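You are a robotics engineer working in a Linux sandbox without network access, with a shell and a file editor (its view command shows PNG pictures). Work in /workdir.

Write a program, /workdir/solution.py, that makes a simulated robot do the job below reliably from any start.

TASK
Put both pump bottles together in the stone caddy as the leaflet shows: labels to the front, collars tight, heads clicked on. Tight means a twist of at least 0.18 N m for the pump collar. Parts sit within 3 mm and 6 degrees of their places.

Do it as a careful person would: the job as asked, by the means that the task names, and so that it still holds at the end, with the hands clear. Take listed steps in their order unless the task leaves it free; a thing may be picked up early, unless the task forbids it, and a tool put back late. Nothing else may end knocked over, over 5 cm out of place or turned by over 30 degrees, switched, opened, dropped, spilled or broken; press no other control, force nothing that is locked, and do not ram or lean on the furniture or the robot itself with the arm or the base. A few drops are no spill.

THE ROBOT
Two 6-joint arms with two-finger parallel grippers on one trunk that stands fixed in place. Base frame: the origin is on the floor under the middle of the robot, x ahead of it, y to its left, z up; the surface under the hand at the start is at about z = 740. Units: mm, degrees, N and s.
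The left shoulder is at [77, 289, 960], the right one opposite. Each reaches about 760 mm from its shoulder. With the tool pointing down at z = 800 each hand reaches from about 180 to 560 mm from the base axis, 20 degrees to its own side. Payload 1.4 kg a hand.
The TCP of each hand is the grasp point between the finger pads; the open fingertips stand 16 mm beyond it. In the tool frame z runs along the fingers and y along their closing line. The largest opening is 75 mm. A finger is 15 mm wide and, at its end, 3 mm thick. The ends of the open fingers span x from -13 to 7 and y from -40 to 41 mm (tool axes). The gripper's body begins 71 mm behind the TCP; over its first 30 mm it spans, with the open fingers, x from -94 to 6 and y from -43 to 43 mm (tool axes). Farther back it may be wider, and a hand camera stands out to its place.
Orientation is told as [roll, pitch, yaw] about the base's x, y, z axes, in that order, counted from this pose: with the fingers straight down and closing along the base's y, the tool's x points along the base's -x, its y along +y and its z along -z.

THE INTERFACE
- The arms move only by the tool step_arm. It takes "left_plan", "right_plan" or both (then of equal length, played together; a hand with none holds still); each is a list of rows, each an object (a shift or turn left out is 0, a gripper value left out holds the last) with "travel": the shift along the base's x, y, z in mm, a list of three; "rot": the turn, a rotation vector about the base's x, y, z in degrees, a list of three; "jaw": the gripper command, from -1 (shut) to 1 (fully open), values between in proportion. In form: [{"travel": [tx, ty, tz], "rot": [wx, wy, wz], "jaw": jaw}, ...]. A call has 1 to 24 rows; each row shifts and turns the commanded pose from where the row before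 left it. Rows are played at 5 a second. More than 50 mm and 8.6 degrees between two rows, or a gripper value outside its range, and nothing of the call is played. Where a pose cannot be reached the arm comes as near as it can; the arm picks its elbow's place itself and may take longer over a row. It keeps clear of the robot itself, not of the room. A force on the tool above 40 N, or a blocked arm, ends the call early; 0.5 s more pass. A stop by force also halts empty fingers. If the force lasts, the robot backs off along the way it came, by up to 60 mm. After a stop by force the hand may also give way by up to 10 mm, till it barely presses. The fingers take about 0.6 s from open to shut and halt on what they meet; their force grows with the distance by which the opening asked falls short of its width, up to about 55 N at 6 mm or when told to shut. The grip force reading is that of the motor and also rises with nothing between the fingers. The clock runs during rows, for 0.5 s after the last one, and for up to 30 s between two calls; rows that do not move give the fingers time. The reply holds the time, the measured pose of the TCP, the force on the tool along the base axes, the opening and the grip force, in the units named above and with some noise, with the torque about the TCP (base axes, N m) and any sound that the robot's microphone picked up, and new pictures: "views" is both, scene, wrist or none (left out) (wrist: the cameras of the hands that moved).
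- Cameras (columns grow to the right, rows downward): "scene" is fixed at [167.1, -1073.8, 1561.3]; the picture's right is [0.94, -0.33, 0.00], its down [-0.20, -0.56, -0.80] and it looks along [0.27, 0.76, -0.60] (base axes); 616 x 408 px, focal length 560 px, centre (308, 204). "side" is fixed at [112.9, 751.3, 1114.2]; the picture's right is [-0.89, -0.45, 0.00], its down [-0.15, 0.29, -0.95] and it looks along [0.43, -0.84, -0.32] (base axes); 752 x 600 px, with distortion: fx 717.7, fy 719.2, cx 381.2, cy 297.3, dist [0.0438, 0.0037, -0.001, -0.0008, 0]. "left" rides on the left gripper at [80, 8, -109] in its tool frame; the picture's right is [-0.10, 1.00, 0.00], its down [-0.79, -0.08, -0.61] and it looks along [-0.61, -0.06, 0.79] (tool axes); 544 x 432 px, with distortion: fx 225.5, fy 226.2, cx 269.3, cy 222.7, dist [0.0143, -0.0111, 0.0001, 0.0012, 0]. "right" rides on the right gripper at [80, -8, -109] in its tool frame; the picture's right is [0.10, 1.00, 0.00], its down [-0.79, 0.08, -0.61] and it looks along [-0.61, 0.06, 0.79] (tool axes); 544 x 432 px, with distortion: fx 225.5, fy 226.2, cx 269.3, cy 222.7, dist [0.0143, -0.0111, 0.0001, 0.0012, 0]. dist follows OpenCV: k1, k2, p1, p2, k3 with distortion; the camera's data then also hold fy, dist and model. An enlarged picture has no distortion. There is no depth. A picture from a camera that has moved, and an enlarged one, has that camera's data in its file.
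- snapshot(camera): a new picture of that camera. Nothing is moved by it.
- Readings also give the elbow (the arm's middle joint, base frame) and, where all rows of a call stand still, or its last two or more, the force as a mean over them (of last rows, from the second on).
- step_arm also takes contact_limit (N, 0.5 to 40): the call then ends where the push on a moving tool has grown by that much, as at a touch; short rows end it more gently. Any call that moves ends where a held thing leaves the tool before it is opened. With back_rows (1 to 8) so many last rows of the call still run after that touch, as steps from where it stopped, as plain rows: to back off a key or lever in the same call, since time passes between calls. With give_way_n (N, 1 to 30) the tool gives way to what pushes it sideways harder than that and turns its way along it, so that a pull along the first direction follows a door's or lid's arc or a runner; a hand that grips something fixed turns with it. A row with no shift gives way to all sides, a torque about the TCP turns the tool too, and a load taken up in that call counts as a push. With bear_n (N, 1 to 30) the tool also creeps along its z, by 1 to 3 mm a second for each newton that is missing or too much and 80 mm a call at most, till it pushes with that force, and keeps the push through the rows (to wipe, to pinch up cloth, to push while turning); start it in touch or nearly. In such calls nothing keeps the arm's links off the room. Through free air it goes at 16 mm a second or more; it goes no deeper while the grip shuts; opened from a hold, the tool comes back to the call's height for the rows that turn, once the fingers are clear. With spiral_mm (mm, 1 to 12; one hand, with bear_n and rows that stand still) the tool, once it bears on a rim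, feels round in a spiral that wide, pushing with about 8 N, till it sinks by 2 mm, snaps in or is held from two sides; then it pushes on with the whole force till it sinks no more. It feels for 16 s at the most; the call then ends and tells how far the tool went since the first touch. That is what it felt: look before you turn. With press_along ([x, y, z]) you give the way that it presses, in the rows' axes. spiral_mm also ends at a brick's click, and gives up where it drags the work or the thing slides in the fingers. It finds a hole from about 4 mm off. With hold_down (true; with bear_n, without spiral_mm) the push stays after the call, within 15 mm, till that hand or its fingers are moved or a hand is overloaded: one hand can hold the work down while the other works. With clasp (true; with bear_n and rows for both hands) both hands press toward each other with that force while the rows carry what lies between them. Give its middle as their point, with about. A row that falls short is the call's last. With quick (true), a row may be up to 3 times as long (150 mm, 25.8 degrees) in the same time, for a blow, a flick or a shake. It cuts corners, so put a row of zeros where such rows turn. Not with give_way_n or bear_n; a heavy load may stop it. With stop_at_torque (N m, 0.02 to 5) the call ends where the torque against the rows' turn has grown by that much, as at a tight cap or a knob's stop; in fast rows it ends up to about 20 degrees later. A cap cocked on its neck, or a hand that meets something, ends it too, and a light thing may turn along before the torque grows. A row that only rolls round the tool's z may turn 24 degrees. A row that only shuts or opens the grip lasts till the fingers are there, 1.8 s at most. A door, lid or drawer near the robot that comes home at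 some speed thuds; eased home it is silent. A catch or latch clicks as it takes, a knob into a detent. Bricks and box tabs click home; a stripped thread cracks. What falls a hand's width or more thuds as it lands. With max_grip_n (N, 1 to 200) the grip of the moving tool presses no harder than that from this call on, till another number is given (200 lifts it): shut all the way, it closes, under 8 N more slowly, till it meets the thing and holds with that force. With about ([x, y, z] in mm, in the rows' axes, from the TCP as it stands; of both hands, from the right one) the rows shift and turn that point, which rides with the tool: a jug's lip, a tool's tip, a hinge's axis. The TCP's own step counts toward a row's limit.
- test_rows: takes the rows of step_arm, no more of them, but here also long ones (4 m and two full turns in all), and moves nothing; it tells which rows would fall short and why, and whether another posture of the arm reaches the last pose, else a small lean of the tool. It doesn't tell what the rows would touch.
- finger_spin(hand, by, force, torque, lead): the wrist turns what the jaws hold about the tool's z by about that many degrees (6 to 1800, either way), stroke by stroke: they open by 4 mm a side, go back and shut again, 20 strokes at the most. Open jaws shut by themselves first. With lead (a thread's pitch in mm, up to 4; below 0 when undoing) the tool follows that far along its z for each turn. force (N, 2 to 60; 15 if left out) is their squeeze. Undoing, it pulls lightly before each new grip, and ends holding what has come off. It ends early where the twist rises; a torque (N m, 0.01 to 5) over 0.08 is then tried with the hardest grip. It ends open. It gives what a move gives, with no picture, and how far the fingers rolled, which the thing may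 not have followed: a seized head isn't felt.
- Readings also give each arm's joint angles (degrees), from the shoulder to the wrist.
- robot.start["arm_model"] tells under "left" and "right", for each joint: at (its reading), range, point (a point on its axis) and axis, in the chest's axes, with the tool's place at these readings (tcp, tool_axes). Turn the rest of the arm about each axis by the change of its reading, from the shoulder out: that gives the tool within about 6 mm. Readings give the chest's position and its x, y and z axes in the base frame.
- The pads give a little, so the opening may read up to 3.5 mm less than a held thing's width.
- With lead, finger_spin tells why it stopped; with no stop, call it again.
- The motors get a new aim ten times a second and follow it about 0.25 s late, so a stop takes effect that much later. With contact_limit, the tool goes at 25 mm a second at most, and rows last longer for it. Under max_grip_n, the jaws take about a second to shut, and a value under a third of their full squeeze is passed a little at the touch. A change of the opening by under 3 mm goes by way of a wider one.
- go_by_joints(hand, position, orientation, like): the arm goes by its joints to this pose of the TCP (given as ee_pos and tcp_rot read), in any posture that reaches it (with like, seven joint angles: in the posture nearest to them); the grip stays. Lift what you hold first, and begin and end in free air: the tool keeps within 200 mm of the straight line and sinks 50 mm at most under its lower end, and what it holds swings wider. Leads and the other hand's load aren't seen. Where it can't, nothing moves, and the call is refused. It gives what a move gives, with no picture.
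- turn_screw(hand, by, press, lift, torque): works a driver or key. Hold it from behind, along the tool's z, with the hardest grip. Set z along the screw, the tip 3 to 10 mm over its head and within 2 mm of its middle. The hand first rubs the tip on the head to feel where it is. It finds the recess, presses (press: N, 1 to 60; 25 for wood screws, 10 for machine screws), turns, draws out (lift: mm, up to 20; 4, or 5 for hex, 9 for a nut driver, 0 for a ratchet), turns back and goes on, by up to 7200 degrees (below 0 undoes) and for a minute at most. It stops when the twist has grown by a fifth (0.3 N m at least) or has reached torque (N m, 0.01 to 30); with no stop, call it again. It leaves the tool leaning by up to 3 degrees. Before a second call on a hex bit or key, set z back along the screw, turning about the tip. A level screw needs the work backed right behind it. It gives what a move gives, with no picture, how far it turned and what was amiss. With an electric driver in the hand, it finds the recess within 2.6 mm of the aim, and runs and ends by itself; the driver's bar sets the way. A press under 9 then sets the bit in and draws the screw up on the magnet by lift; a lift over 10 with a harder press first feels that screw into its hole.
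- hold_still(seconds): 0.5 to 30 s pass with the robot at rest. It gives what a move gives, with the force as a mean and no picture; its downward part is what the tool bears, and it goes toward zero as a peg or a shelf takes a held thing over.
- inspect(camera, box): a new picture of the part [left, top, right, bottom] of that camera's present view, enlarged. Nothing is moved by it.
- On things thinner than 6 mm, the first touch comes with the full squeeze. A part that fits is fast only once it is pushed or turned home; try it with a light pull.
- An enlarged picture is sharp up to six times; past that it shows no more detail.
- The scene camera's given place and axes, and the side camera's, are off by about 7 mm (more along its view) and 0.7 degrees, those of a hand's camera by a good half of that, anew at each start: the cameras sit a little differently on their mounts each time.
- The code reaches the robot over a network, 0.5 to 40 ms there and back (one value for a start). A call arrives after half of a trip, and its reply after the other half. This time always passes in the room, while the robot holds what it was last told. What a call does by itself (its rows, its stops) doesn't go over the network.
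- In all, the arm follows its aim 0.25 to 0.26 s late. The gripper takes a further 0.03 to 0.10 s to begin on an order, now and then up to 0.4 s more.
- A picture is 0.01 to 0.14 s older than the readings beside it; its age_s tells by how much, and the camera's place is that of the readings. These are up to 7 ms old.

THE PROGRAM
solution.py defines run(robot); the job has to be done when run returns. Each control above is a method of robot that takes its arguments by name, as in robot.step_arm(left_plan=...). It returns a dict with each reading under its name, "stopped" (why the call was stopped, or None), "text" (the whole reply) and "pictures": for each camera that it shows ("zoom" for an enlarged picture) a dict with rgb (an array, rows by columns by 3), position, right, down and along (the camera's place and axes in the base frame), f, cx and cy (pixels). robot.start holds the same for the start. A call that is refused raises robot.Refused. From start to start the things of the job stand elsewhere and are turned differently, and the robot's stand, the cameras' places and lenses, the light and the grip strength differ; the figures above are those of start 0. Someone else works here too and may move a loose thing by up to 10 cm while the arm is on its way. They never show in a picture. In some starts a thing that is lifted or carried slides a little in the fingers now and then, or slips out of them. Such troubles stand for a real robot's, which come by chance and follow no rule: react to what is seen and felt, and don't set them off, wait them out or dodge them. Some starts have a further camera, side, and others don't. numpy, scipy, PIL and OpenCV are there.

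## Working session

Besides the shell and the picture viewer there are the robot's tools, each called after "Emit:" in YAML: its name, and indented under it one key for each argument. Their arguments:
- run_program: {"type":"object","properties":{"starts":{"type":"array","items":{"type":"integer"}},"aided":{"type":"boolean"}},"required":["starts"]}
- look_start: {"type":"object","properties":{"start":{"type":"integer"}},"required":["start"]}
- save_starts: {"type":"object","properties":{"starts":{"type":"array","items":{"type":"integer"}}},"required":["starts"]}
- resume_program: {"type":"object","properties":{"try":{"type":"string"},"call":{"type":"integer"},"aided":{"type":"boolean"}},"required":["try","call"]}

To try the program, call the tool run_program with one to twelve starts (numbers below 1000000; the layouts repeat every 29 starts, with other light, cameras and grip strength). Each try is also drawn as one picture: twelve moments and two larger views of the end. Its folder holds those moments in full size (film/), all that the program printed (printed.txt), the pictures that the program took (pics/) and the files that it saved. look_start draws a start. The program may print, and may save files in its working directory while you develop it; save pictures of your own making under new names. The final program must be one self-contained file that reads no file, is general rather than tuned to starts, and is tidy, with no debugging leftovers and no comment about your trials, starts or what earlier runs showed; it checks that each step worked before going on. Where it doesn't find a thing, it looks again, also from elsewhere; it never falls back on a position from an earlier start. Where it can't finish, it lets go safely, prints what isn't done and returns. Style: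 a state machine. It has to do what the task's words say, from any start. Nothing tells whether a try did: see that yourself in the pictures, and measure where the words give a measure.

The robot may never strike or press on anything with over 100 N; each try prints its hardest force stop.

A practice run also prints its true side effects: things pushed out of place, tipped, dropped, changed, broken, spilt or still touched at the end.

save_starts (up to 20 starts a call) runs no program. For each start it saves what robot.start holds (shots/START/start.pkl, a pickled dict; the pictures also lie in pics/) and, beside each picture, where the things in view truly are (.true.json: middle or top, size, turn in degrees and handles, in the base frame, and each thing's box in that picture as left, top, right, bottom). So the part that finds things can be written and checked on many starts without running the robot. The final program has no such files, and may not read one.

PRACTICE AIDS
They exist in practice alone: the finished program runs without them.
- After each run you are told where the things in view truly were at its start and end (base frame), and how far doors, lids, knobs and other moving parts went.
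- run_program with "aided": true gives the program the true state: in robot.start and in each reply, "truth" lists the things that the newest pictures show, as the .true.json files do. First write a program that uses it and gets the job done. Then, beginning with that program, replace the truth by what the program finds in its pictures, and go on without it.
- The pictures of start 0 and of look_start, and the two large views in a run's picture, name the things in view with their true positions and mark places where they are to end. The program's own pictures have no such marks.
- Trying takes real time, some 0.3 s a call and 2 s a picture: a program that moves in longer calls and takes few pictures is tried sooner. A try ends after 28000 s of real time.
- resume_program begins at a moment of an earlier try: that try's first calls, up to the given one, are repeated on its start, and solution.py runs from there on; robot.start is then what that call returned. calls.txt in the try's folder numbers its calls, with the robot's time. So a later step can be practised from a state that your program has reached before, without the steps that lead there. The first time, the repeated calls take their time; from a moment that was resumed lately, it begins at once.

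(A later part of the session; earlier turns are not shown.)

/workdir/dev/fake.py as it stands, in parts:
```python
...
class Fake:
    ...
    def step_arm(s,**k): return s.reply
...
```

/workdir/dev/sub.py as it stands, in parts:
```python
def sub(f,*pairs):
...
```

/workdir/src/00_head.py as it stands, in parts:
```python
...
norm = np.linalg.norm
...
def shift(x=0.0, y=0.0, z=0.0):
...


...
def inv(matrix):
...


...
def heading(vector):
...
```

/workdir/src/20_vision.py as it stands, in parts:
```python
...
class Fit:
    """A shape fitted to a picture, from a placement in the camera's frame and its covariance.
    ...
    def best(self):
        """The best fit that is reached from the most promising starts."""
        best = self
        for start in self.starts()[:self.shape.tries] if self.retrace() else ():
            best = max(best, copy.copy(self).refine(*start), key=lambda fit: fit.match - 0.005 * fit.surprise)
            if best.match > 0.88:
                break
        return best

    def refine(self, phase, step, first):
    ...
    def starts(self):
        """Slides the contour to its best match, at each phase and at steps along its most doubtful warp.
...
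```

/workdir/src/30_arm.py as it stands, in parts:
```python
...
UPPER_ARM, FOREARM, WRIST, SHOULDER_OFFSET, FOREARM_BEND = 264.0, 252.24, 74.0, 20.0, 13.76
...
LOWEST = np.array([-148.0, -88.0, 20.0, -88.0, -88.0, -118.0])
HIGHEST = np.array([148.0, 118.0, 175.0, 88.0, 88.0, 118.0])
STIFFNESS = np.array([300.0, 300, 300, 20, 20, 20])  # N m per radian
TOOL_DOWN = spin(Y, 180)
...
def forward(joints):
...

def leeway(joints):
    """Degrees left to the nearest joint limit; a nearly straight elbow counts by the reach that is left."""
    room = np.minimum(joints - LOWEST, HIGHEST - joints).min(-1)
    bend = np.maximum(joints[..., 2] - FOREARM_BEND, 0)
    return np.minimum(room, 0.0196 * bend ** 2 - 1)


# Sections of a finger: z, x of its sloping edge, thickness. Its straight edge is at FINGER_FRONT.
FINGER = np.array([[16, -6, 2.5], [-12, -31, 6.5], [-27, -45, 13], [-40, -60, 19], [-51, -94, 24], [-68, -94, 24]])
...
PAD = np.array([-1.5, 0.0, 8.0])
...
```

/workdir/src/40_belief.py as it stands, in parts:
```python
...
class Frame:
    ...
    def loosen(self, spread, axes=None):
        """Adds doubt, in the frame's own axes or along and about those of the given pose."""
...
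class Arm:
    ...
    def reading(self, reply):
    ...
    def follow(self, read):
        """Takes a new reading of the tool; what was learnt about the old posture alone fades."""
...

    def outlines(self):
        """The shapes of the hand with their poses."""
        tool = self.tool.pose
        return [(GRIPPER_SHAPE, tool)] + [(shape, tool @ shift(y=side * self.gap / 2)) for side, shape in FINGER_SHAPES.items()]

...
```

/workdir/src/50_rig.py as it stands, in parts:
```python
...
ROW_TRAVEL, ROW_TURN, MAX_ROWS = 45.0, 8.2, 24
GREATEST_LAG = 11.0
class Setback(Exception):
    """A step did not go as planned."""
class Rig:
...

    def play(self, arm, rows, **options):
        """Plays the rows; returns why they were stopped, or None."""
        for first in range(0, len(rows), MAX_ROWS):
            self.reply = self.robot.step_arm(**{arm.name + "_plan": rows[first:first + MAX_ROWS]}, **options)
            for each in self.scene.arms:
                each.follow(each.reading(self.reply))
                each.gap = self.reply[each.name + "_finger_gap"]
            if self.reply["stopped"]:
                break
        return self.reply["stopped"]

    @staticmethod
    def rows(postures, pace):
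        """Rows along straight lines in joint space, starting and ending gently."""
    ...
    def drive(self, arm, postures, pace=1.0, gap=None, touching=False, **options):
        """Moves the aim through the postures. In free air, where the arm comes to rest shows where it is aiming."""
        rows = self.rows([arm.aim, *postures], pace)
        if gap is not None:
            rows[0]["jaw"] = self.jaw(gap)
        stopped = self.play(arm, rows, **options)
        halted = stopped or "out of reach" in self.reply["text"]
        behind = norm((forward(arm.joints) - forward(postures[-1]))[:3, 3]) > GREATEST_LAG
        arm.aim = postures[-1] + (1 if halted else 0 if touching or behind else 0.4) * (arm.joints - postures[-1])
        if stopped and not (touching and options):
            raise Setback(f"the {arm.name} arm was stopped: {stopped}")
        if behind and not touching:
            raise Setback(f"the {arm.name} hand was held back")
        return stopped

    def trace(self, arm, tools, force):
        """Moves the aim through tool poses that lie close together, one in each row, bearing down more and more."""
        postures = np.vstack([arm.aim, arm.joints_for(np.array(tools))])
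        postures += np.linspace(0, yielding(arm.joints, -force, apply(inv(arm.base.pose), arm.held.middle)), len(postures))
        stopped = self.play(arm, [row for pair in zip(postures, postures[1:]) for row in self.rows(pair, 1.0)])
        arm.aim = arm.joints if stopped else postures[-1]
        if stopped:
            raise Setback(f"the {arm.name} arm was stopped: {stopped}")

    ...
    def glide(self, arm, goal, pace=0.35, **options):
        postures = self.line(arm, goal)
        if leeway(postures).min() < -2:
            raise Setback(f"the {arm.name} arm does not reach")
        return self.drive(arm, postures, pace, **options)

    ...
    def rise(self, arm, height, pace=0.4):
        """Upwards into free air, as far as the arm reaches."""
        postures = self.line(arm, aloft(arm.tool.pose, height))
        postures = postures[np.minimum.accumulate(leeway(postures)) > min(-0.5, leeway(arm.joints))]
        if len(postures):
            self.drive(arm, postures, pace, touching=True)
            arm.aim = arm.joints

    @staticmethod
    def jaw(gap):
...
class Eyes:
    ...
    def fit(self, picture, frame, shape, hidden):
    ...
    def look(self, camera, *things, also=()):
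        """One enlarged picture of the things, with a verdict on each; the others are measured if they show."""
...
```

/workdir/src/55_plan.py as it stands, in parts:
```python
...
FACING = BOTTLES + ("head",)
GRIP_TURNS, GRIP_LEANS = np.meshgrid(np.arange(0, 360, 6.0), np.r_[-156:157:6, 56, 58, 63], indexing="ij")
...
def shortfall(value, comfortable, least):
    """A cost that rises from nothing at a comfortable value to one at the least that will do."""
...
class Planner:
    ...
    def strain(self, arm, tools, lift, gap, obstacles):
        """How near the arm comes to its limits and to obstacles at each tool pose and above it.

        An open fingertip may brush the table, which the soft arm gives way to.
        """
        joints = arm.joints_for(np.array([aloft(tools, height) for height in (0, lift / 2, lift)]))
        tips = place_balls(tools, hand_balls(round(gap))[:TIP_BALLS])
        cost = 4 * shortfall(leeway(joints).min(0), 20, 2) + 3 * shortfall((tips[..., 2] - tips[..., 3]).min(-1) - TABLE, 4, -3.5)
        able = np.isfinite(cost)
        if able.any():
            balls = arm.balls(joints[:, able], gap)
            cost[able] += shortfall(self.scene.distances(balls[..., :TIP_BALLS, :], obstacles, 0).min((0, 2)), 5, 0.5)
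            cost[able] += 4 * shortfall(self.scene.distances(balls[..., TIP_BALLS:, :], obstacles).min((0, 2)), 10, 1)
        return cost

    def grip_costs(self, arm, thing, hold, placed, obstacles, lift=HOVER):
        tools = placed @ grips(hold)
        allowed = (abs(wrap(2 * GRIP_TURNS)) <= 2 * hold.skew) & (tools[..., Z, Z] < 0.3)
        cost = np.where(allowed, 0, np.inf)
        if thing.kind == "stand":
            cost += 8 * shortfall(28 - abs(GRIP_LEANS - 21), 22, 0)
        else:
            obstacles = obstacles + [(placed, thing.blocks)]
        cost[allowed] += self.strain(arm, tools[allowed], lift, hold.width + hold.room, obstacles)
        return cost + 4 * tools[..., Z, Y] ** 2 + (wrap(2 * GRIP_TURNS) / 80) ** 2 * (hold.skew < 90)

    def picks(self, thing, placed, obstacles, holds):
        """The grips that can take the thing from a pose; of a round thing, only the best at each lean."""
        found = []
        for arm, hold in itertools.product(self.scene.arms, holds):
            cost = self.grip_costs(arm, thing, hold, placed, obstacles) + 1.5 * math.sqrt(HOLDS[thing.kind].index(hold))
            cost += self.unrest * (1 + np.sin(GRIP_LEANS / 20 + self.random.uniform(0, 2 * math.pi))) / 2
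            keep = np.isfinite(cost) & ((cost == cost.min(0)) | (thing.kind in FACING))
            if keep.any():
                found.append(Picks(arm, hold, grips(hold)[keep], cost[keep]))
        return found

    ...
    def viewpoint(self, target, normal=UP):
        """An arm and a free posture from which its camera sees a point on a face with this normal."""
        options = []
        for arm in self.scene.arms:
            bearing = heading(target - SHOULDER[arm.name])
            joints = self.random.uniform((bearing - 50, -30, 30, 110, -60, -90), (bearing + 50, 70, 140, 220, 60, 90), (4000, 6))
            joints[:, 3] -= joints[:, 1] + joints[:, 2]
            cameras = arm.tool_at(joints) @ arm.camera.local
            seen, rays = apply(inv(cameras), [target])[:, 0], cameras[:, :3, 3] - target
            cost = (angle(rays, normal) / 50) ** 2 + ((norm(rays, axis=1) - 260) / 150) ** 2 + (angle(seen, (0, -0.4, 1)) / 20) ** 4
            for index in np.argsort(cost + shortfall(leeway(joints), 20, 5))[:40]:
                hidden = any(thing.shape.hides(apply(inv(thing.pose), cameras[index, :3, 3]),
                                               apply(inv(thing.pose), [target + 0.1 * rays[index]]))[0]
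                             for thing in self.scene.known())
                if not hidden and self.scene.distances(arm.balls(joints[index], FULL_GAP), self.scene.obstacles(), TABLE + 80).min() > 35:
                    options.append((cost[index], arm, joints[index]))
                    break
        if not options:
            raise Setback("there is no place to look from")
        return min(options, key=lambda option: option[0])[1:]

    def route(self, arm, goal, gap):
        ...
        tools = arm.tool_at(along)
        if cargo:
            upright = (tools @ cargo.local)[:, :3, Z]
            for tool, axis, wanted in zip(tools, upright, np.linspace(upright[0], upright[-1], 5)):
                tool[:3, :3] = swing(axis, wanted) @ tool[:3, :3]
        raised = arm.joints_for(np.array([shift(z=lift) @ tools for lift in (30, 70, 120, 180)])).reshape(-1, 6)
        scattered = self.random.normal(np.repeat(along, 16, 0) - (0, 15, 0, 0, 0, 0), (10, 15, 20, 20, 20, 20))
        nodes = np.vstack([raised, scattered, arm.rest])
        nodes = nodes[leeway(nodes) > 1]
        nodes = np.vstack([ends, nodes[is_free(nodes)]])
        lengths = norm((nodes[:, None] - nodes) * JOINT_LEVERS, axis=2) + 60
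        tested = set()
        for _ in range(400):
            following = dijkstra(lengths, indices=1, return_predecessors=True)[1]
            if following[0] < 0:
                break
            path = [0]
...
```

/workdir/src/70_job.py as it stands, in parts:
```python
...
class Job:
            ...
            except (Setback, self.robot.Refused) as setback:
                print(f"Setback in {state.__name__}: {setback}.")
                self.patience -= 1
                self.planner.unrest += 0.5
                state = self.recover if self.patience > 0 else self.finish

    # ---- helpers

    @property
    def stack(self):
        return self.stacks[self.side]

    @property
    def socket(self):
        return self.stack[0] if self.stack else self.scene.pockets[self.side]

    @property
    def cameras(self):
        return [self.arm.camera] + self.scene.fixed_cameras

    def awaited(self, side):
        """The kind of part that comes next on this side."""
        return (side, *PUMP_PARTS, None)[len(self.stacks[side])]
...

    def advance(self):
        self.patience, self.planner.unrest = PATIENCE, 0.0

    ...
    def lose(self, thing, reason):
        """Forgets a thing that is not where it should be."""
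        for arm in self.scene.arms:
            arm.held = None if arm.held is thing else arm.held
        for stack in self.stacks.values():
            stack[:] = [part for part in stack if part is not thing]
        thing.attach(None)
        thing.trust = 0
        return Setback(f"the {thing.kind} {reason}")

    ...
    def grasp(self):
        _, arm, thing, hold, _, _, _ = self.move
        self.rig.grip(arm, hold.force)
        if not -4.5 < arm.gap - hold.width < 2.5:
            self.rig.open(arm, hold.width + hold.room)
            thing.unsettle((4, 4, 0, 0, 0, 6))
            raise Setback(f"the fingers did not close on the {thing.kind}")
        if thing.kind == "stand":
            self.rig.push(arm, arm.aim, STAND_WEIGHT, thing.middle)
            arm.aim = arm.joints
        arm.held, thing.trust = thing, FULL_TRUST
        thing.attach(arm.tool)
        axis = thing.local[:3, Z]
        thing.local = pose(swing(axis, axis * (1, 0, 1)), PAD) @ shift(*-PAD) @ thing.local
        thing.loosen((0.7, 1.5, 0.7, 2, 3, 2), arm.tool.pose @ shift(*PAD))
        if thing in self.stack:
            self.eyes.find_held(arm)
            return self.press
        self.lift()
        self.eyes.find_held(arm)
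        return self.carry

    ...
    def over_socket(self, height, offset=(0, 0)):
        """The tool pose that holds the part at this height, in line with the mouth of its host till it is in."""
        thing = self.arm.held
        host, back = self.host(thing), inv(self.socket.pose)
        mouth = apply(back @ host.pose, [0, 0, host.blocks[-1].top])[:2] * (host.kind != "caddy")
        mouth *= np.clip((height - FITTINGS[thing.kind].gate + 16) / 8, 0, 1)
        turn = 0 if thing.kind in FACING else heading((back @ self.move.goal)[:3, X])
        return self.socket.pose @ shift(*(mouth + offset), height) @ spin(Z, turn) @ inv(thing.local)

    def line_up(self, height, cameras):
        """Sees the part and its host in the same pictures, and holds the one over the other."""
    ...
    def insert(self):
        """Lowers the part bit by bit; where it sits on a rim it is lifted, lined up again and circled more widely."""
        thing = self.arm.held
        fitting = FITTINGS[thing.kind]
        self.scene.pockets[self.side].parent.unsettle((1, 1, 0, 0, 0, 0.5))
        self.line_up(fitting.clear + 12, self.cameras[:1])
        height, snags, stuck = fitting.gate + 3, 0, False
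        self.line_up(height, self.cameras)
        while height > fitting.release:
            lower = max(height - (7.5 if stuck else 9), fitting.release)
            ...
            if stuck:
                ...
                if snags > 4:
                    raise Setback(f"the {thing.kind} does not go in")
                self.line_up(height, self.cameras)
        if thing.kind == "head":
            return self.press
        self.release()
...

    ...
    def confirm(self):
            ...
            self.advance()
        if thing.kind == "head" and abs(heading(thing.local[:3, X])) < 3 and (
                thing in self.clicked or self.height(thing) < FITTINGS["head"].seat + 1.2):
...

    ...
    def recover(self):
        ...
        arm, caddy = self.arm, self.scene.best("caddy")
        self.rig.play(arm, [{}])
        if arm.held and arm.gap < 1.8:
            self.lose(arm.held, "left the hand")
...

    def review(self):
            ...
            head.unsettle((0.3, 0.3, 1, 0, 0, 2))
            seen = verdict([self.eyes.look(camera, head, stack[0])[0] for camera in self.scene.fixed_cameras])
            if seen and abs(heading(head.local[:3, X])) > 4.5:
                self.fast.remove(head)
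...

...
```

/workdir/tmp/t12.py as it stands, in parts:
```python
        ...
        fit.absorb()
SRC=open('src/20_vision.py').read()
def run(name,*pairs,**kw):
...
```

```bash
cd /workdir; export OMP_NUM_THREADS=1 OPENBLAS_NUM_THREADS=1; cat dev/sub.py; cat > tmp/e.py <<'E'
from dev.sub import *
sub('src/30_arm.py','''def leeway(joints):
    """Degrees left to the nearest joint limit; a nearly straight elbow counts by the reach that is left."""
    room = np.minimum(joints - LOWEST, HIGHEST - joints).min(-1)
    bend = np.maximum(joints[..., 2] - FOREARM_BEND, 0)
    return np.minimum(room, 0.0196 * bend ** 2 - 1)


''','')
sub('src/30_arm.py','STIFFNESS =','WRIST_STOP = 90.0\nSTIFFNESS =')
sub('src/40_belief.py','''    def outlines(self):''','''    def leeway(self, joints):
        """Degrees left to the nearest joint limit; a nearly straight elbow counts by the reach that is left.

        A wrist that is bent more than it reads meets its stop early, the more so the straighter the elbow.
        """
        bend = np.maximum(joints[..., 2] - FOREARM_BEND, 1)
        wrist = WRIST_STOP - joints[..., 3] - self.linkage.offsets[3] * (0.5 + 32 / bend)
        return np.min([np.minimum(joints - LOWEST, HIGHEST - joints).min(-1), wrist, 0.0196 * bend ** 2 - 1], axis=0)

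    def lag(self):
        """How far the tool is from where it is aimed."""
        return norm((forward(self.joints) - forward(self.aim))[:3, 3])

    def outlines(self):''')
sub('src/50_rig.py','''            self.reply = self.robot.step_arm(**{arm.name + "_plan": rows[first:first + MAX_ROWS]}, **options)
            for each in self.scene.arms:
                each.follow(each.reading(self.reply))
                each.gap = self.reply[each.name + "_finger_gap"]
            if self.reply["stopped"]:
                break
        return self.reply["stopped"]
''','''            self.take(self.robot.step_arm(**{arm.name + "_plan": rows[first:first + MAX_ROWS]}, **options))
            if self.reply["stopped"]:
                arm.aim = arm.joints
                break
        return self.reply["stopped"]

    def relax(self, arm):
        """Aims the arm at where it stands, so that it no longer strains against anything."""
        joints = arm.joints.clip(LOWEST + 1, HIGHEST - 1)
        tool = arm.shoulder @ forward(joints) @ inv(TOOL_DOWN)
        with contextlib.suppress(self.robot.Refused):
            self.take(self.robot.go_by_joints(
                hand=arm.name, position=tool[:3, 3].tolist(), like=list(self.reply[arm.name + "_joint angles"]),
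                orientation=Rotation.from_matrix(tool[:3, :3]).as_euler("xyz", degrees=True).tolist()))
            arm.aim = joints
''','''    def play(self, arm''','''    def take(self, reply):
        self.reply = reply
        for arm in self.scene.arms:
            arm.follow(arm.reading(reply))
            arm.gap = reply[arm.name + "_finger_gap"]

    def play(self, arm''',
'''        stopped = self.play(arm, rows, **options)
        halted = stopped or "out of reach" in self.reply["text"]
        behind = norm((forward(arm.joints) - forward(postures[-1]))[:3, 3]) > GREATEST_LAG
        arm.aim = postures[-1] + (1 if halted else 0 if touching or behind else 0.4) * (arm.joints - postures[-1])
        if stopped and not (touching and options):
            raise Setback(f"the {arm.name} arm was stopped: {stopped}")
        if behind and not touching:
            raise Setback(f"the {arm.name} hand was held back")
        return stopped
''','''        arm.aim = postures[-1]
        stopped = self.play(arm, rows, **options)
        if stopped and not (touching and options):
            raise Setback(f"the {arm.name} arm was stopped: {stopped}")
        if arm.lag() > GREATEST_LAG and not touching:
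            raise Setback(f"the {arm.name} hand was held back")
        if "out of reach" in self.reply["text"]:
            self.relax(arm)
        elif not touching:
            arm.aim = arm.aim + 0.4 * (arm.joints - arm.aim)
        return stopped
''','''        stopped = self.play(arm, [row for pair in zip(postures, postures[1:]) for row in self.rows(pair, 1.0)])
        arm.aim = arm.joints if stopped else postures[-1]
''','''        arm.aim = postures[-1]
        stopped = self.play(arm, [row for pair in zip(postures, postures[1:]) for row in self.rows(pair, 1.0)])
''','if leeway(postures).min()','if arm.leeway(postures).min()',
'accumulate(leeway(postures)) > min(-0.5, leeway(arm.joints))','accumulate(arm.leeway(postures)) > min(-0.5, arm.leeway(arm.joints))',
'''            self.drive(arm, postures, pace, touching=True)
            arm.aim = arm.joints''','''            self.drive(arm, postures, pace, touching=True)
            if arm.lag() > GREATEST_LAG:
                self.relax(arm)
            arm.aim = arm.joints''')
sub('src/55_plan.py','shortfall(leeway(joints).min(0), 20, 2) + 3 *','shortfall(arm.leeway(joints).min(0), 20, 2)\n        cost += 3 *',
'shortfall(leeway(joints), 20, 5)','shortfall(arm.leeway(joints), 20, 5)','nodes[leeway(nodes)','nodes[arm.leeway(nodes)',
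'''            cost += self.unrest * (1 + np.sin(GRIP_LEANS / 20 + self.random.uniform(0, 2 * math.pi))) / 2
''','',
'''        return cost + 4 * tools[..., Z, Y] ** 2''','''        cost += self.unrest * (1 + np.sin(GRIP_LEANS / 20 + self.random.uniform(0, 2 * math.pi))) / 2
        return cost + 4 * tools[..., Z, Y] ** 2''')
sub('src/20_vision.py','''        """The best fit that is reached from the most promising starts."""''','''        """The best fit that is reached from the most promising starts; a middling one serves as a start itself."""''',
'''refine(*start), key=lambda fit: fit.match - 0.005 * fit.surprise)
            if best.match > 0.88:
                break
        return best
''','''refine(*start), key=Fit.merit)
            if best.match > 0.88:
                return best
        if best.match < 0.4:
            return best
        return max(best, copy.copy(best).refine(best.phase, best.step, 2 * self.shape.detail * self.scale), key=Fit.merit)

    def merit(self):
        return self.match - 0.005 * self.surprise
''')
sub('src/70_job.py','''        self.rig.play(arm, [{}])
''','''        self.rig.relax(arm)
        self.rig.play(arm, [{}])
''','thing.loosen((0.7, 1.5, 0.7, 2, 3, 2), arm.tool.pose @ shift(*PAD))','thing.loosen((0.7, 1.5, 0.7, 2, 3, 2), arm.tool.pose @ shift(*PAD))\n        thing.loosen((0, 0, 0, 0, 0, 2.5))',
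'''                    raise Setback(f"the {thing.kind} does not go in")
                self.line_up(height, self.cameras)''','''                    raise Setback(f"the {thing.kind} does not go in")
                thing.loosen((0.5, 0.2, 0.5, 1, 2.5, 1), self.arm.tool.pose @ shift(*PAD))
                self.line_up(height, self.cameras[::-1])''')
E
python -m tmp.e; grep -n "leeway" src/*.py | cut -c1-120; sed -n 78,94p src/10_shapes.py; python dev/lint.py | grep -v "unused local"; dev/L 026_start18 "SEAT head|head at" | tail -8;  dev/L 026_start19 "SEAT head|head at" | tail -22
```

```text
def sub(f,*pairs):
    f='/workdir/'+f;s=open(f).read()
    for a,b in zip(pairs[::2],pairs[1::2]):
        assert s.count(a)==1,(f,s.count(a),a[:70]);s=s.replace(a,b)
    open(f,'w').write(s)
def between(f,a,b,new):
    """replace from marker a up to (not including) marker b"""
    f='/workdir/'+f;s=open(f).read();assert s.count(a)==1,(f,s.count(a),a);i=s.index(a);j=s.index(b,i+len(a)) if b else len(s)
    open(f,'w').write(s[:i]+new+s[j:])
src/40_belief.py:168:    def leeway(self, joints):
src/50_rig.py:99:        if arm.leeway(postures).min() < -2:
src/50_rig.py:112:        postures = postures[np.minimum.accumulate(arm.leeway(postures)) > min(-0.5, arm.leeway(arm.joi
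src/55_plan.py:91:        cost = 4 * shortfall(arm.leeway(joints).min(0), 20, 2)
src/55_plan.py:243:            for index in np.argsort(cost + shortfall(arm.leeway(joints), 20, 5))[:40]:
src/55_plan.py:286:        nodes = nodes[arm.leeway(nodes) > 1]
        seen = ~self.hides(eye, points) & (outer | bool(self.marks)) & (points[:, 2] > self.shade)
        return points[seen], tangents[seen], outer[seen]


class Coil(Shape):
    """The spring. Its contour is both edges of its wire, which may begin at any phase around the axis."""

    detail, tries, worth, sure, phases = 0.55, 16, 100, 0.74, np.arange(0, 360, 45.0)
    RADIUS, WIRE, TURNS, LENGTH = 7.6, 0.75, 6, 26.0

    def __init__(self):
        super().__init__([lathe((8.3, 0), (8.3, self.LENGTH))], (0, 0, 0), rough=0.1, either=1.0)

    def contour(self, eye, count):
        turns = np.linspace(-1, self.TURNS + 1, count)
        wire = np.c_[self.RADIUS * np.cos(2 * math.pi * turns), self.RADIUS * np.sin(2 * math.pi * turns),
                     np.interp(turns, (0, self.TURNS), (self.WIRE, self.LENGTH - self.WIRE))]
unused globals {'run'}
attrs never stored ['as_rotvec', 'equations', 'as_matrix', '_replace', 'from_matrix', 'neighbors', 'Refused', 'simplices', 'from_euler', 'step_arm', 'go_by_joints', 'nsimplex', 'snapshot', 'inspect', 'as_euler']
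attrs never loaded []
lines 2402 >120: 28 >130: 3 max 138
[709 t871 c90] head at [587.1 -55.2 905.2] tilt 2.4 yaw -95.5 TRUE d=[1.1 7.8 0.2] tilt 3 yaw -97.0
[709 t871 c90] head at [586.9 -55.5 905.9] tilt 2.5 yaw -95.7 TRUE d=[0.9 7.5 0.9] tilt 3 yaw -97.0
[709 t871 c90] head at [587.1 -55.9 905.6] tilt 2.4 yaw -95.8 TRUE d=[1.1 7.1 0.6] tilt 3 yaw -97.0
[709 t871 c90] SEAT head [ 0.8 0.5 145. 2.3 -1. -1.6] tilt 2.5 True
[711 t876 c90] head at [593.4 47.4 905.6] tilt 1.7 yaw -93.1 TRUE d=[ 0.4 6.4 -0.4] tilt 2 yaw -94.0
[712 t876 c90] head at [593.2 47.7 905.7] tilt 1.6 yaw -93.6 TRUE d=[ 0.2 6.7 -0.3] tilt 2 yaw -94.0
[713 t876 c90] head at [587. -55.9 905.9] tilt 2.5 yaw -95.9 TRUE d=[1. 7.1 0.9] tilt 3 yaw -97.0
[714 t876 c90] head at [587.1 -56.1 905.7] tilt 2.5 yaw -96.1 TRUE d=[1.1 6.9 0.7] tilt 3 yaw -97.0
[532 t656 c65] head at [ 430.4 -161.5 931.3] tilt 0.5 yaw -101.1 TRUE d=[8.4 3.5 0.3] tilt 4 yaw -98.0
[536 t658 c65] head at [ 432.1 -160.7 924.4] tilt 0.9 yaw -100.9 TRUE d=[8.1 4.3 0.4] tilt 4 yaw -98.0
[555 t677 c66] head at [ 430.6 -161.4 905.8] tilt 2.6 yaw -98.4 TRUE d=[4.6 3.6 0.8] tilt 3 yaw -98.0
[555 t677 c66] head at [ 430.1 -161.8 905.4] tilt 2.8 yaw -98.4 TRUE d=[4.1 3.2 0.4] tilt 3 yaw -98.0
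[555 t677 c66] head at [ 430.1 -161.8 905.5] tilt 2.9 yaw -98.4 TRUE d=[4.1 3.2 0.5] tilt 3 yaw -98.0
[555 t677 c66] SEAT head [ -0.5 0.2 145. 2.7 1.5 2.1] tilt 3.07 True
[557 t680 c66] head at [334. 257.4 752.3] tilt 0.2 yaw -89.8 TRUE d=[4. 3.4 0.3] tilt 0 yaw -89.0
[560 t682 c66] head at [334.1 257. 752.3] tilt 0.2 yaw -89.9 TRUE d=[4.1 3. 0.3] tilt 0 yaw -89.0
[564 t686 c66] head at [335.8 257. 789.2] tilt 0.2 yaw -90.9 TRUE d=[4.8 4. 1.2] tilt 0 yaw -90.0
[566 t691 c67] head at [ 412.3 -261.9 939.3] tilt 0.5 yaw -101.9 TRUE d=[6.3 2.1 1.3] tilt 1 yaw -101.0
[568 t692 c67] head at [ 409.4 -263.5 931.8] tilt 0.7 yaw -100.7 TRUE d=[5.4 2.5 0.8] tilt 1 yaw -100.0
[571 t694 c67] head at [ 411.6 -265.4 922.1] tilt 0.2 yaw -100.0 TRUE d=[5.6 2.6 0.1] tilt 0 yaw -99.0
[572 t694 c67] head at [ 410. -265.6 922. ] tilt 0.3 yaw -99.9 TRUE d=[4. 2.4 0. ] tilt 0 yaw -99.0
[573 t694 c67] head at [ 409.6 -265.1 922.1] tilt 0.4 yaw -99.8 TRUE d=[3.6 2.9 0.1] tilt 0 yaw -99.0
[589 t710 c68] head at [ 410.8 -264.1 905.6] tilt 2.2 yaw -99.4 TRUE d=[3.8 3.9 0.6] tilt 3 yaw -99.0
[589 t710 c68] head at [ 410.4 -264.5 905.3] tilt 2.3 yaw -99.4 TRUE d=[3.4 3.5 0.3] tilt 3 yaw -99.0
[589 t710 c68] head at [ 410.5 -264.6 905.4] tilt 2.3 yaw -99.5 TRUE d=[3.5 3.4 0.4] tilt 3 yaw -99.0
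[589 t710 c68] SEAT head [ -0.1 0.2 145.2 2.7 0.4 1. ] tilt 2.69 True
[591 t713 c68] head at [ 430.3 -162.2 905.7] tilt 2.7 yaw -99.7 TRUE d=[ 3.3 2.8 -0.3] tilt 2 yaw -98.0
[592 t713 c68] head at [ 430.2 -162.1 905.8] tilt 2.5 yaw -99.8 TRUE d=[ 3.2 2.9 -0.2] tilt 2 yaw -98.0
[593 t713 c68] head at [ 410.4 -264.7 905.2] tilt 2.3 yaw -99.5 TRUE d=[3.4 3.3 0.2] tilt 3 yaw -99.0
[594 t713 c68] head at [ 410.5 -264.8 905.4] tilt 2.3 yaw -99.6 TRUE d=[3.5 3.2 0.4] tilt 3 yaw -99.0
```

```bash
cd /workdir; cat > tmp/e.py <<'E'
from dev.sub import *
sub('src/70_job.py','''    @property
    def cameras(self):''','''    @property
    def front(self):
        """The heading in the socket that counts as the front: midway between those of the bottle and the caddy."""
        return -heading(self.socket.local[:3, X]) / 2

    @property
    def cameras(self):''','turn = 0 if thing.kind in FACING','turn = self.front if thing.kind in FACING',
'''    def advance(self):''','''    def askew(self, head):
        return abs(heading(head.local[:3, X]) - self.front)

    def advance(self):''','abs(heading(thing.local[:3, X])) < 3 and','self.askew(thing) < 3 and',
'''        for stack in self.stacks.values():
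            head = stack[-1]
''','''        for side, (bottle, *_, head) in self.stacks.items():
            self.side = side
''','look(camera, head, stack[0])','look(camera, head, bottle)','abs(heading(head.local[:3, X])) > 4.5','self.askew(head) > 4.2')
E
python -m tmp.e; dev/B; rm -rf runs/01* runs/02[0-3]*/pics
```

```text
2520 lines
```

Emit:
run_program:
  starts: [20,21,22,23,24,25,26,27,28,14]

```text
start 20: the program ran to its end; ended at 808 s after 665 calls; force stops 0; side effects: none; picture: runs/029_start20/film.png
truly, at the start (base frame, mm): stone caddy middle [417.0, -187.0, 756.0], turned -1.0 degrees; hand wash bottle middle [676.0, 36.0, 794.0], turned -84.0 degrees; pump barrel middle [493.0, 34.0, 752.0], turned 35.0 degrees; pump spring middle [531.0, -104.0, 753.0], turned 158.0 degrees; pump piston middle [645.0, -285.0, 764.0], turned 91.0 degrees; dish soap bottle middle [595.0, 112.0, 794.0], turned -93.0 degrees; pump barrel middle [615.0, -163.0, 752.0], turned 62.0 degrees; pump spring middle [395.0, -6.0, 753.0], turned -121.0 degrees; pump piston middle [314.0, -272.0, 764.0], turned -79.0 degrees; pump collar middle [338.0, 31.0, 755.0], turned -72.0 degrees; pump head middle [506.0, 137.0, 752.0], turned -20.0 degrees; pump collar middle [338.0, 101.0, 755.0], turned -76.0 degrees; pump head middle [443.0, 278.0, 752.0], turned -124.0 degrees; pump stand middle [572.0, -365.0, 778.0], turned -90.0 degrees
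truly, at the end (base frame, mm): stone caddy middle [417.0, -187.0, 756.0], turned -1.0 degrees; hand wash bottle middle [365.0, -186.0, 802.0], turned -2.0 degrees; pump barrel middle [469.0, -188.0, 815.0], turned 46.0 degrees; pump spring middle [364.0, -184.0, 843.0], turned -45.0 degrees; pump piston middle [364.0, -185.0, 880.0], turned 79.0 degrees; dish soap bottle middle [469.0, -188.0, 802.0], turned -3.0 degrees; pump barrel middle [364.0, -185.0, 815.0], turned 11.0 degrees; pump spring middle [468.0, -187.0, 843.0], turned -177.0 degrees; pump piston middle [469.0, -188.0, 880.0], turned -6.0 degrees; pump collar middle [469.0, -188.0, 858.0], turned -20.0 degrees; pump head middle [466.0, -198.0, 906.0], turned -16.0 degrees; pump collar middle [365.0, -186.0, 858.0], turned -94.0 degrees; pump head middle [364.0, -196.0, 906.0], turned -2.0 degrees; pump stand middle [572.0, -365.0, 778.0], turned -90.0 degrees
Setback in approach: the piston is not where it was.
Setback in approach: the piston is not where it was.
Setback in approach: the collar is not where it was.
Both pump bottles are put together.

start 21: the program ran to its end; ended at 759 s after 607 calls; force stops 0; side effects: none; picture: runs/029_start21/film.png
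truly, at the start (base frame, mm): stone caddy middle [440.0, -98.0, 756.0], turned -13.0 degrees; hand wash bottle middle [483.0, 143.0, 794.0], turned -23.0 degrees; pump barrel middle [667.0, -86.0, 752.0], turned -140.0 degrees; pump spring middle [384.0, -246.0, 753.0], turned -135.0 degrees; pump piston middle [443.0, -248.0, 764.0], turned -131.0 degrees; dish soap bottle middle [589.0, 122.0, 794.0], turned -133.0 degrees; pump barrel middle [408.0, -379.0, 752.0], turned -167.0 degrees; pump spring middle [338.0, -256.0, 753.0], turned -129.0 degrees; pump piston middle [686.0, -215.0, 764.0], turned -64.0 degrees; pump collar middle [321.0, 45.0, 755.0], turned -75.0 degrees; pump head middle [475.0, 220.0, 752.0], turned -73.0 degrees; pump collar middle [360.0, 167.0, 755.0], turned -92.0 degrees; pump head middle [357.0, 297.0, 752.0], turned -94.0 degrees; pump stand middle [572.0, -315.0, 778.0], turned -90.0 degrees
truly, at the end (base frame, mm): stone caddy middle [440.0, -98.0, 756.0], turned -13.0 degrees; hand wash bottle middle [390.0, -86.0, 802.0], turned -15.0 degrees; pump barrel middle [390.0, -86.0, 815.0], turned 85.0 degrees; pump spring middle [391.0, -86.0, 843.0], turned -34.0 degrees; pump piston middle [491.0, -110.0, 880.0], turned -145.0 degrees; dish soap bottle middle [491.0, -110.0, 802.0], turned -14.0 degrees; pump barrel middle [491.0, -110.0, 815.0], turned 47.0 degrees; pump spring middle [492.0, -109.0, 843.0], turned 174.0 degrees; pump piston middle [390.0, -86.0, 880.0], turned -99.0 degrees; pump collar middle [491.0, -110.0, 858.0], turned -98.0 degrees; pump head middle [388.0, -96.0, 906.0], turned -10.0 degrees; pump collar middle [390.0, -86.0, 858.0], turned -127.0 degrees; pump head middle [489.0, -120.0, 906.0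], turned -12.0 degrees; pump stand middle [572.0, -315.0, 778.0], turned -90.0 degrees
Both pump bottles are put together.

start 22: the program ran to its end; ended at 665 s after 531 calls; force stops 0; side effects: none; picture: runs/029_start22/film.png
truly, at the start (base frame, mm): stone caddy middle [440.0, -28.0, 756.0], turned -74.0 degrees; hand wash bottle middle [471.0, 157.0, 794.0], turned -108.0 degrees; pump barrel middle [403.0, -241.0, 752.0], turned 7.0 degrees; pump spring middle [412.0, -351.0, 753.0], turned -4.0 degrees; pump piston middle [377.0, -458.0, 764.0], turned 43.0 degrees; dish soap bottle middle [498.0, 265.0, 794.0], turned -109.0 degrees; pump barrel middle [293.0, -46.0, 752.0], turned 36.0 degrees; pump spring middle [342.0, -385.0, 753.0], turned 158.0 degrees; pump piston middle [448.0, -225.0, 764.0], turned 168.0 degrees; pump collar middle [370.0, 165.0, 755.0], turned -102.0 degrees; pump head middle [298.0, 257.0, 752.0], turned -100.0 degrees; pump collar middle [306.0, 196.0, 755.0], turned 87.0 degrees; pump head middle [414.0, 284.0, 752.0], turned 24.0 degrees; pump stand middle [522.0, -265.0, 778.0], turned -90.0 degrees
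truly, at the end (base frame, mm): stone caddy middle [440.0, -28.0, 756.0], turned -74.0 degrees; hand wash bottle middle [425.0, 22.0, 802.0], turned -76.0 degrees; pump barrel middle [454.0, -78.0, 815.0], turned 54.0 degrees; pump spring middle [426.0, 21.0, 843.0], turned 64.0 degrees; pump piston middle [426.0, 22.0, 880.0], turned 89.0 degrees; dish soap bottle middle [454.0, -78.0, 802.0], turned -76.0 degrees; pump barrel middle [426.0, 22.0, 815.0], turned 61.0 degrees; pump piston middle [454.0, -78.0, 880.0], turned 66.0 degrees; pump collar middle [425.0, 22.0, 858.0], turned 170.0 degrees; pump head middle [416.0, 19.0, 907.0], turned -74.0 degrees; pump collar middle [454.0, -78.0, 858.0], turned -34.0 degrees; pump head middle [444.0, -81.0, 906.0], turned -74.0 degrees; pump stand middle [522.0, -265.0, 778.0], turned -90.0 degrees
Both pump bottles are put together.

start 23: the program ran to its end; ended at 735 s after 583 calls; force stops 0; side effects: none; picture: runs/029_start23/film.png
truly, at the start (base frame, mm): stone caddy middle [542.0, 5.0, 756.0], turned -81.0 degrees; hand wash bottle middle [631.0, 173.0, 794.0], turned -62.0 degrees; pump barrel middle [355.0, -136.0, 753.0], turned -99.0 degrees; pump spring middle [405.0, 119.0, 753.0], turned -109.0 degrees; pump piston middle [474.0, -417.0, 764.0], turned -36.0 degrees; dish soap bottle middle [734.0, 226.0, 794.0], turned -65.0 degrees; pump barrel middle [409.0, -24.0, 752.0], turned -60.0 degrees; pump spring middle [436.0, 73.0, 753.0], turned -49.0 degrees; pump piston middle [476.0, -238.0, 764.0], turned -27.0 degrees; pump collar middle [516.0, 199.0, 755.0], turned -47.0 degrees; pump head middle [585.0, 305.0, 752.0], turned -70.0 degrees; pump collar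 middle [412.0, 216.0, 755.0], turned -72.0 degrees; pump head middle [451.0, 395.0, 752.0], turned 89.0 degrees; pump stand middle [622.0, -215.0, 778.0], turned -90.0 degrees
truly, at the end (base frame, mm): stone caddy middle [542.0, 5.0, 756.0], turned -81.0 degrees; hand wash bottle middle [534.0, 56.0, 802.0], turned -83.0 degrees; pump barrel middle [534.0, 56.0, 815.0], turned -13.0 degrees; pump spring middle [535.0, 55.0, 843.0], turned -169.0 degrees; pump piston middle [551.0, -47.0, 880.0], turned -17.0 degrees; dish soap bottle middle [550.0, -47.0, 802.0], turned -83.0 degrees; pump barrel middle [550.0, -47.0, 815.0], turned 27.0 degrees; pump spring middle [549.0, -47.0, 843.0], turned -61.0 degrees; pump piston middle [535.0, 56.0, 880.0], turned -29.0 degrees; pump collar middle [534.0, 56.0, 858.0], turned -133.0 degrees; pump head middle [540.0, -49.0, 905.0], turned -80.0 degrees; pump collar middle [550.0, -47.0, 858.0], turned -152.0 degrees; pump head middle [524.0, 54.0, 906.0], turned -82.0 degrees
Both pump bottles are put together.

start 24: the program ran to its end; ended at 765 s after 595 calls; force stops 0; side effects: none; picture: runs/029_start24/film.png
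truly, at the start (base frame, mm): stone caddy middle [532.0, -30.0, 756.0], turned -56.0 degrees; hand wash bottle middle [514.0, 158.0, 794.0], turned -58.0 degrees; pump barrel middle [598.0, -528.0, 752.0], turned 97.0 degrees; pump spring middle [366.0, -384.0, 753.0], turned 71.0 degrees; pump piston middle [386.0, -87.0, 764.0], turned 9.0 degrees; dish soap bottle middle [692.0, 248.0, 794.0], turned -93.0 degrees; pump barrel middle [695.0, -82.0, 752.0], turned -157.0 degrees; pump spring middle [486.0, -364.0, 753.0], turned 96.0 degrees; pump piston middle [540.0, -425.0, 764.0], turned -172.0 degrees; pump collar middle [365.0, 23.0, 755.0], turned -93.0 degrees; pump head middle [462.0, 280.0, 752.0], turned -134.0 degrees; pump collar middle [372.0, 87.0, 755.0], turned -23.0 degrees; pump head middle [379.0, 304.0, 752.0], turned -57.0 degrees; pump stand middle [622.0, -265.0, 778.0], turned -90.0 degrees
truly, at the end (base frame, mm): stone caddy middle [532.0, -30.0, 756.0], turned -56.0 degrees; hand wash bottle middle [503.0, 12.0, 802.0], turned -57.0 degrees; pump barrel middle [503.0, 12.0, 815.0], turned 73.0 degrees; pump spring middle [562.0, -72.0, 843.0], turned 150.0 degrees; pump piston middle [503.0, 13.0, 880.0], turned 49.0 degrees; dish soap bottle middle [561.0, -73.0, 802.0], turned -57.0 degrees; pump barrel middle [561.0, -73.0, 815.0], turned 78.0 degrees; pump spring middle [503.0, 13.0, 843.0], turned -164.0 degrees; pump piston middle [562.0, -73.0, 880.0], turned -112.0 degrees; pump collar middle [561.0, -73.0, 858.0], turned -125.0 degrees; pump head middle [495.0, 7.0, 906.0], turned -56.0 degrees; pump collar middle [503.0, 12.0, 858.0], turned -90.0 degrees; pump head middle [553.0, -79.0, 906.0], turned -58.0 degrees
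Both pump bottles are put together.

start 25: the program ran to its end; ended at 440 s after 394 calls; force stops 0; side effects: none; picture: runs/029_start25/film.png
truly, at the start (base frame, mm): stone caddy middle [528.0, -166.0, 756.0], turned 42.0 degrees; hand wash bottle middle [651.0, 52.0, 794.0], turned 73.0 degrees; pump barrel middle [324.0, -343.0, 752.0], turned 6.0 degrees; pump spring middle [404.0, -20.0, 753.0], turned 127.0 degrees; pump piston middle [389.0, -137.0, 764.0], turned -44.0 degrees; dish soap bottle middle [476.0, 32.0, 794.0], turned -77.0 degrees; pump barrel middle [409.0, -442.0, 752.0], turned -25.0 degrees; pump spring middle [652.0, -342.0, 753.0], turned -26.0 degrees; pump piston middle [388.0, -304.0, 764.0], turned -83.0 degrees; pump collar middle [346.0, -4.0, 755.0], turned -66.0 degrees; pump head middle [360.0, 178.0, 752.0], turned -80.0 degrees; pump collar middle [322.0, 75.0, 755.0], turned -103.0 degrees; pump head middle [469.0, 271.0, 752.0], turned -108.0 degrees; pump stand middle [572.0, -365.0, 778.0], turned -90.0 degrees
truly, at the end (base frame, mm): stone caddy middle [528.0, -166.0, 756.0], turned 42.0 degrees; hand wash bottle middle [489.0, -201.0, 802.0], turned 42.0 degrees; pump barrel middle [490.0, -201.0, 815.0], turned 42.0 degrees; pump piston middle [389.0, -137.0, 764.0], turned -44.0 degrees; dish soap bottle middle [567.0, -131.0, 802.0], turned 40.0 degrees; pump barrel middle [567.0, -131.0, 815.0], turned 45.0 degrees; pump spring middle [638.0, -419.0, 753.0], turned 2.0 degrees; pump piston middle [388.0, -304.0, 764.0], turned -83.0 degrees; pump collar middle [346.0, -4.0, 755.0], turned -66.0 degrees; pump head middle [360.0, 178.0, 752.0], turned -80.0 degrees; pump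 collar middle [322.0, 75.0, 755.0], turned -103.0 degrees; pump head middle [469.0, 271.0, 752.0], turned -108.0 degrees; pump stand middle [572.0, -365.0, 778.0], turned -90.0 degrees
Setback in approach: the spring is not where it was.
Setback in approach: the spring is not where it was.
Setback in approach: the spring is not where it was.
Setback in approach: the spring is not where it was.
Setback in approach: the spring is not where it was.
Setback in approach: the spring is not where it was.
Setback in approach: the spring is not where it was.
Not done: the spring is not in place on the amber side; the piston is not in place on the amber side; the collar is not in place on the amber side; the head is not in place on the amber side; the piston is not in place on the green side; the collar is not in place on the green side; the head is not in place on the green side.

start 26: the program ran to its end; ended at 684 s after 541 calls; force stops 0; side effects: none; picture: runs/029_start26/film.png
truly, at the start (base frame, mm): stone caddy middle [462.0, 8.0, 756.0], turned -80.0 degrees; hand wash bottle middle [608.0, 123.0, 794.0], turned -111.0 degrees; pump barrel middle [389.0, -190.0, 752.0], turned -138.0 degrees; pump spring middle [462.0, -244.0, 753.0], turned 149.0 degrees; pump piston middle [507.0, -158.0, 764.0], turned -43.0 degrees; dish soap bottle middle [527.0, 345.0, 794.0], turned -124.0 degrees; pump barrel middle [576.0, -73.0, 752.0], turned 178.0 degrees; pump spring middle [654.0, -293.0, 753.0], turned -133.0 degrees; pump piston middle [518.0, -366.0, 764.0], turned -75.0 degrees; pump collar middle [336.0, 132.0, 755.0], turned -121.0 degrees; pump head middle [372.0, 344.0, 752.0], turned -90.0 degrees; pump collar middle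 [383.0, 226.0, 755.0], turned -116.0 degrees; pump head middle [496.0, 435.0, 752.0], turned -63.0 degrees; pump stand middle [572.0, -215.0, 778.0], turned -90.0 degrees
truly, at the end (base frame, mm): stone caddy middle [462.0, 8.0, 756.0], turned -80.0 degrees; hand wash bottle middle [453.0, 59.0, 802.0], turned -82.0 degrees; pump barrel middle [472.0, -43.0, 815.0], turned 55.0 degrees; pump spring middle [472.0, -43.0, 843.0], turned 165.0 degrees; pump piston middle [453.0, 59.0, 880.0], turned -44.0 degrees; dish soap bottle middle [471.0, -44.0, 802.0], turned -82.0 degrees; pump barrel middle [453.0, 59.0, 815.0], turned 4.0 degrees; pump spring middle [452.0, 59.0, 843.0], turned -33.0 degrees; pump piston middle [472.0, -43.0, 880.0], turned -162.0 degrees; pump collar middle [471.0, -44.0, 858.0], turned -112.0 degrees; pump head middle [442.0, 57.0, 906.0], turned -80.0 degrees; pump collar middle [453.0, 59.0, 858.0], turned 161.0 degrees; pump head middle [461.0, -45.0, 906.0], turned -80.0 degrees; pump stand middle [572.0, -215.0, 778.0], turned -90.0 degrees
Both pump bottles are put together.

start 27: the program ran to its end; ended at 856 s after 678 calls; force stops 0; side effects: none; picture: runs/029_start27/film.png
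truly, at the start (base frame, mm): stone caddy middle [468.0, -22.0, 756.0], turned 90.0 degrees; hand wash bottle middle [591.0, 236.0, 794.0], turned -80.0 degrees; pump barrel middle [674.0, -185.0, 752.0], turned 134.0 degrees; pump spring middle [459.0, -156.0, 753.0], turned -171.0 degrees; pump piston middle [572.0, 19.0, 764.0], turned 31.0 degrees; dish soap bottle middle [701.0, 224.0, 794.0], turned -90.0 degrees; pump barrel middle [509.0, -451.0, 752.0], turned -118.0 degrees; pump spring middle [326.0, -303.0, 753.0], turned 80.0 degrees; pump piston middle [653.0, -311.0, 764.0], turned 162.0 degrees; pump collar middle [477.0, 189.0, 755.0], turned -112.0 degrees; pump head middle [390.0, 295.0, 752.0], turned -80.0 degrees; pump collar middle [361.0, 151.0, 755.0], turned -75.0 degrees; pump head middle [421.0, 424.0, 752.0], turned 3.0 degrees; pump stand middle [572.0, -215.0, 778.0], turned -90.0 degrees
truly, at the end (base frame, mm): stone caddy middle [468.0, -22.0, 756.0], turned 90.0 degrees; hand wash bottle middle [468.0, -73.0, 802.0], turned 89.0 degrees; pump barrel middle [468.0, -74.0, 815.0], turned 93.0 degrees; pump spring middle [468.0, -73.0, 843.0], turned -69.0 degrees; pump piston middle [469.0, -74.0, 880.0], turned 10.0 degrees; dish soap bottle middle [467.0, 30.0, 802.0], turned 88.0 degrees; pump barrel middle [467.0, 30.0, 815.0], turned 74.0 degrees; pump spring middle [467.0, 30.0, 843.0], turned 169.0 degrees; pump piston middle [468.0, 30.0, 880.0], turned -162.0 degrees; pump collar middle [467.0, 30.0, 858.0], turned -150.0 degrees; pump head middle [479.0, -74.0, 906.0], turned 90.0 degrees; pump collar middle [468.0, -73.0, 858.0], turned -137.0 degrees; pump head middle [478.0, 30.0, 906.0], turned 90.0 degrees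; pump stand middle [571.0, -216.0, 778.0], turned -91.0 degrees
Both pump bottles are put together.

start 28: the program ran to its end; ended at 732 s after 586 calls; force stops 0; side effects: none; picture: runs/029_start28/film.png
truly, at the start (base frame, mm): stone caddy middle [510.0, -114.0, 756.0], turned -76.0 degrees; hand wash bottle middle [594.0, 79.0, 794.0], turned -79.0 degrees; pump barrel middle [331.0, -572.0, 752.0], turned 2.0 degrees; pump spring middle [347.0, -86.0, 753.0], turned -77.0 degrees; pump piston middle [616.0, -215.0, 764.0], turned 11.0 degrees; dish soap bottle middle [529.0, 167.0, 794.0], turned -108.0 degrees; pump barrel middle [346.0, -222.0, 752.0], turned 156.0 degrees; pump spring middle [399.0, -381.0, 753.0], turned -9.0 degrees; pump piston middle [762.0, -388.0, 764.0], turned -152.0 degrees; pump collar middle [319.0, -8.0, 755.0], turned -88.0 degrees; pump head middle [426.0, 143.0, 752.0], turned -118.0 degrees; pump collar middle [328.0, 94.0, 755.0], turned 61.0 degrees; pump head middle [401.0, 268.0, 752.0], turned -63.0 degrees; pump stand middle [572.0, -365.0, 778.0], turned -90.0 degrees
truly, at the end (base frame, mm): stone caddy middle [510.0, -114.0, 756.0], turned -76.0 degrees; hand wash bottle middle [498.0, -64.0, 802.0], turned -77.0 degrees; pump barrel middle [497.0, -64.0, 815.0], turned 53.0 degrees; pump spring middle [497.0, -63.0, 843.0], turned -154.0 degrees; pump piston middle [498.0, -64.0, 880.0], turned -26.0 degrees; dish soap bottle middle [523.0, -165.0, 802.0], turned -77.0 degrees; pump barrel middle [523.0, -165.0, 815.0], turned 40.0 degrees; pump spring middle [524.0, -166.0, 843.0], turned -79.0 degrees; pump piston middle [524.0, -165.0, 880.0], turned 167.0 degrees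; pump collar middle [498.0, -64.0, 858.0], turned -168.0 degrees; pump head middle [513.0, -167.0, 906.0], turned -77.0 degrees; pump collar middle [523.0, -165.0, 858.0], turned 11.0 degrees; pump head middle [487.0, -66.0, 906.0], turned -77.0 degrees; pump stand middle [572.0, -365.0, 778.0], turned -90.0 degrees
Both pump bottles are put together.

start 14: the program ran to its end; ended at 762 s after 607 calls; force stops 0; side effects: none; picture: runs/029_start14/film.png
truly, at the start (base frame, mm): stone caddy middle [534.0, -132.0, 756.0], turned 121.0 degrees; hand wash bottle middle [451.0, 47.0, 794.0], turned -61.0 degrees; pump barrel middle [473.0, -348.0, 751.0], turned -165.0 degrees; pump spring middle [477.0, -495.0, 753.0], turned 44.0 degrees; pump piston middle [314.0, -168.0, 764.0], turned 25.0 degrees; dish soap bottle middle [616.0, 57.0, 794.0], turned -145.0 degrees; pump barrel middle [383.0, -461.0, 751.0], turned -91.0 degrees; pump spring middle [390.0, -358.0, 753.0], turned 35.0 degrees; pump piston middle [430.0, -558.0, 764.0], turned 106.0 degrees; pump collar middle [361.0, -79.0, 755.0], turned -119.0 degrees; pump head middle [467.0, 167.0, 752.0], turned -33.0 degrees; pump collar middle [350.0, 137.0, 755.0], turned -86.0 degrees; pump head middle [361.0, 241.0, 752.0], turned -69.0 degrees; pump stand middle [572.0, -365.0, 778.0], turned -90.0 degrees
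truly, at the end (base frame, mm): stone caddy middle [534.0, -132.0, 756.0], turned 121.0 degrees; hand wash bottle middle [561.0, -177.0, 802.0], turned 119.0 degrees; pump barrel middle [561.0, -177.0, 815.0], turned 132.0 degrees; pump spring middle [509.0, -86.0, 843.0], turned 134.0 degrees; pump piston middle [508.0, -87.0, 880.0], turned 63.0 degrees; dish soap bottle middle [507.0, -87.0, 802.0], turned 119.0 degrees; pump barrel middle [508.0, -87.0, 815.0], turned 41.0 degrees; pump spring middle [560.0, -177.0, 843.0], turned 149.0 degrees; pump piston middle [560.0, -177.0, 880.0], turned 99.0 degrees; pump collar middle [507.0, -87.0, 858.0], turned -143.0 degrees; pump head middle [517.0, -81.0, 906.0], turned 120.0 degrees; pump collar middle [561.0, -177.0, 858.0], turned -136.0 degrees; pump head middle [569.0, -172.0, 906.0], turned 120.0 degrees; pump stand middle [572.0, -365.0, 778.0], turned -90.0 degrees
Setback in approach: the spring is not where it was.
Both pump bottles are put together.
```

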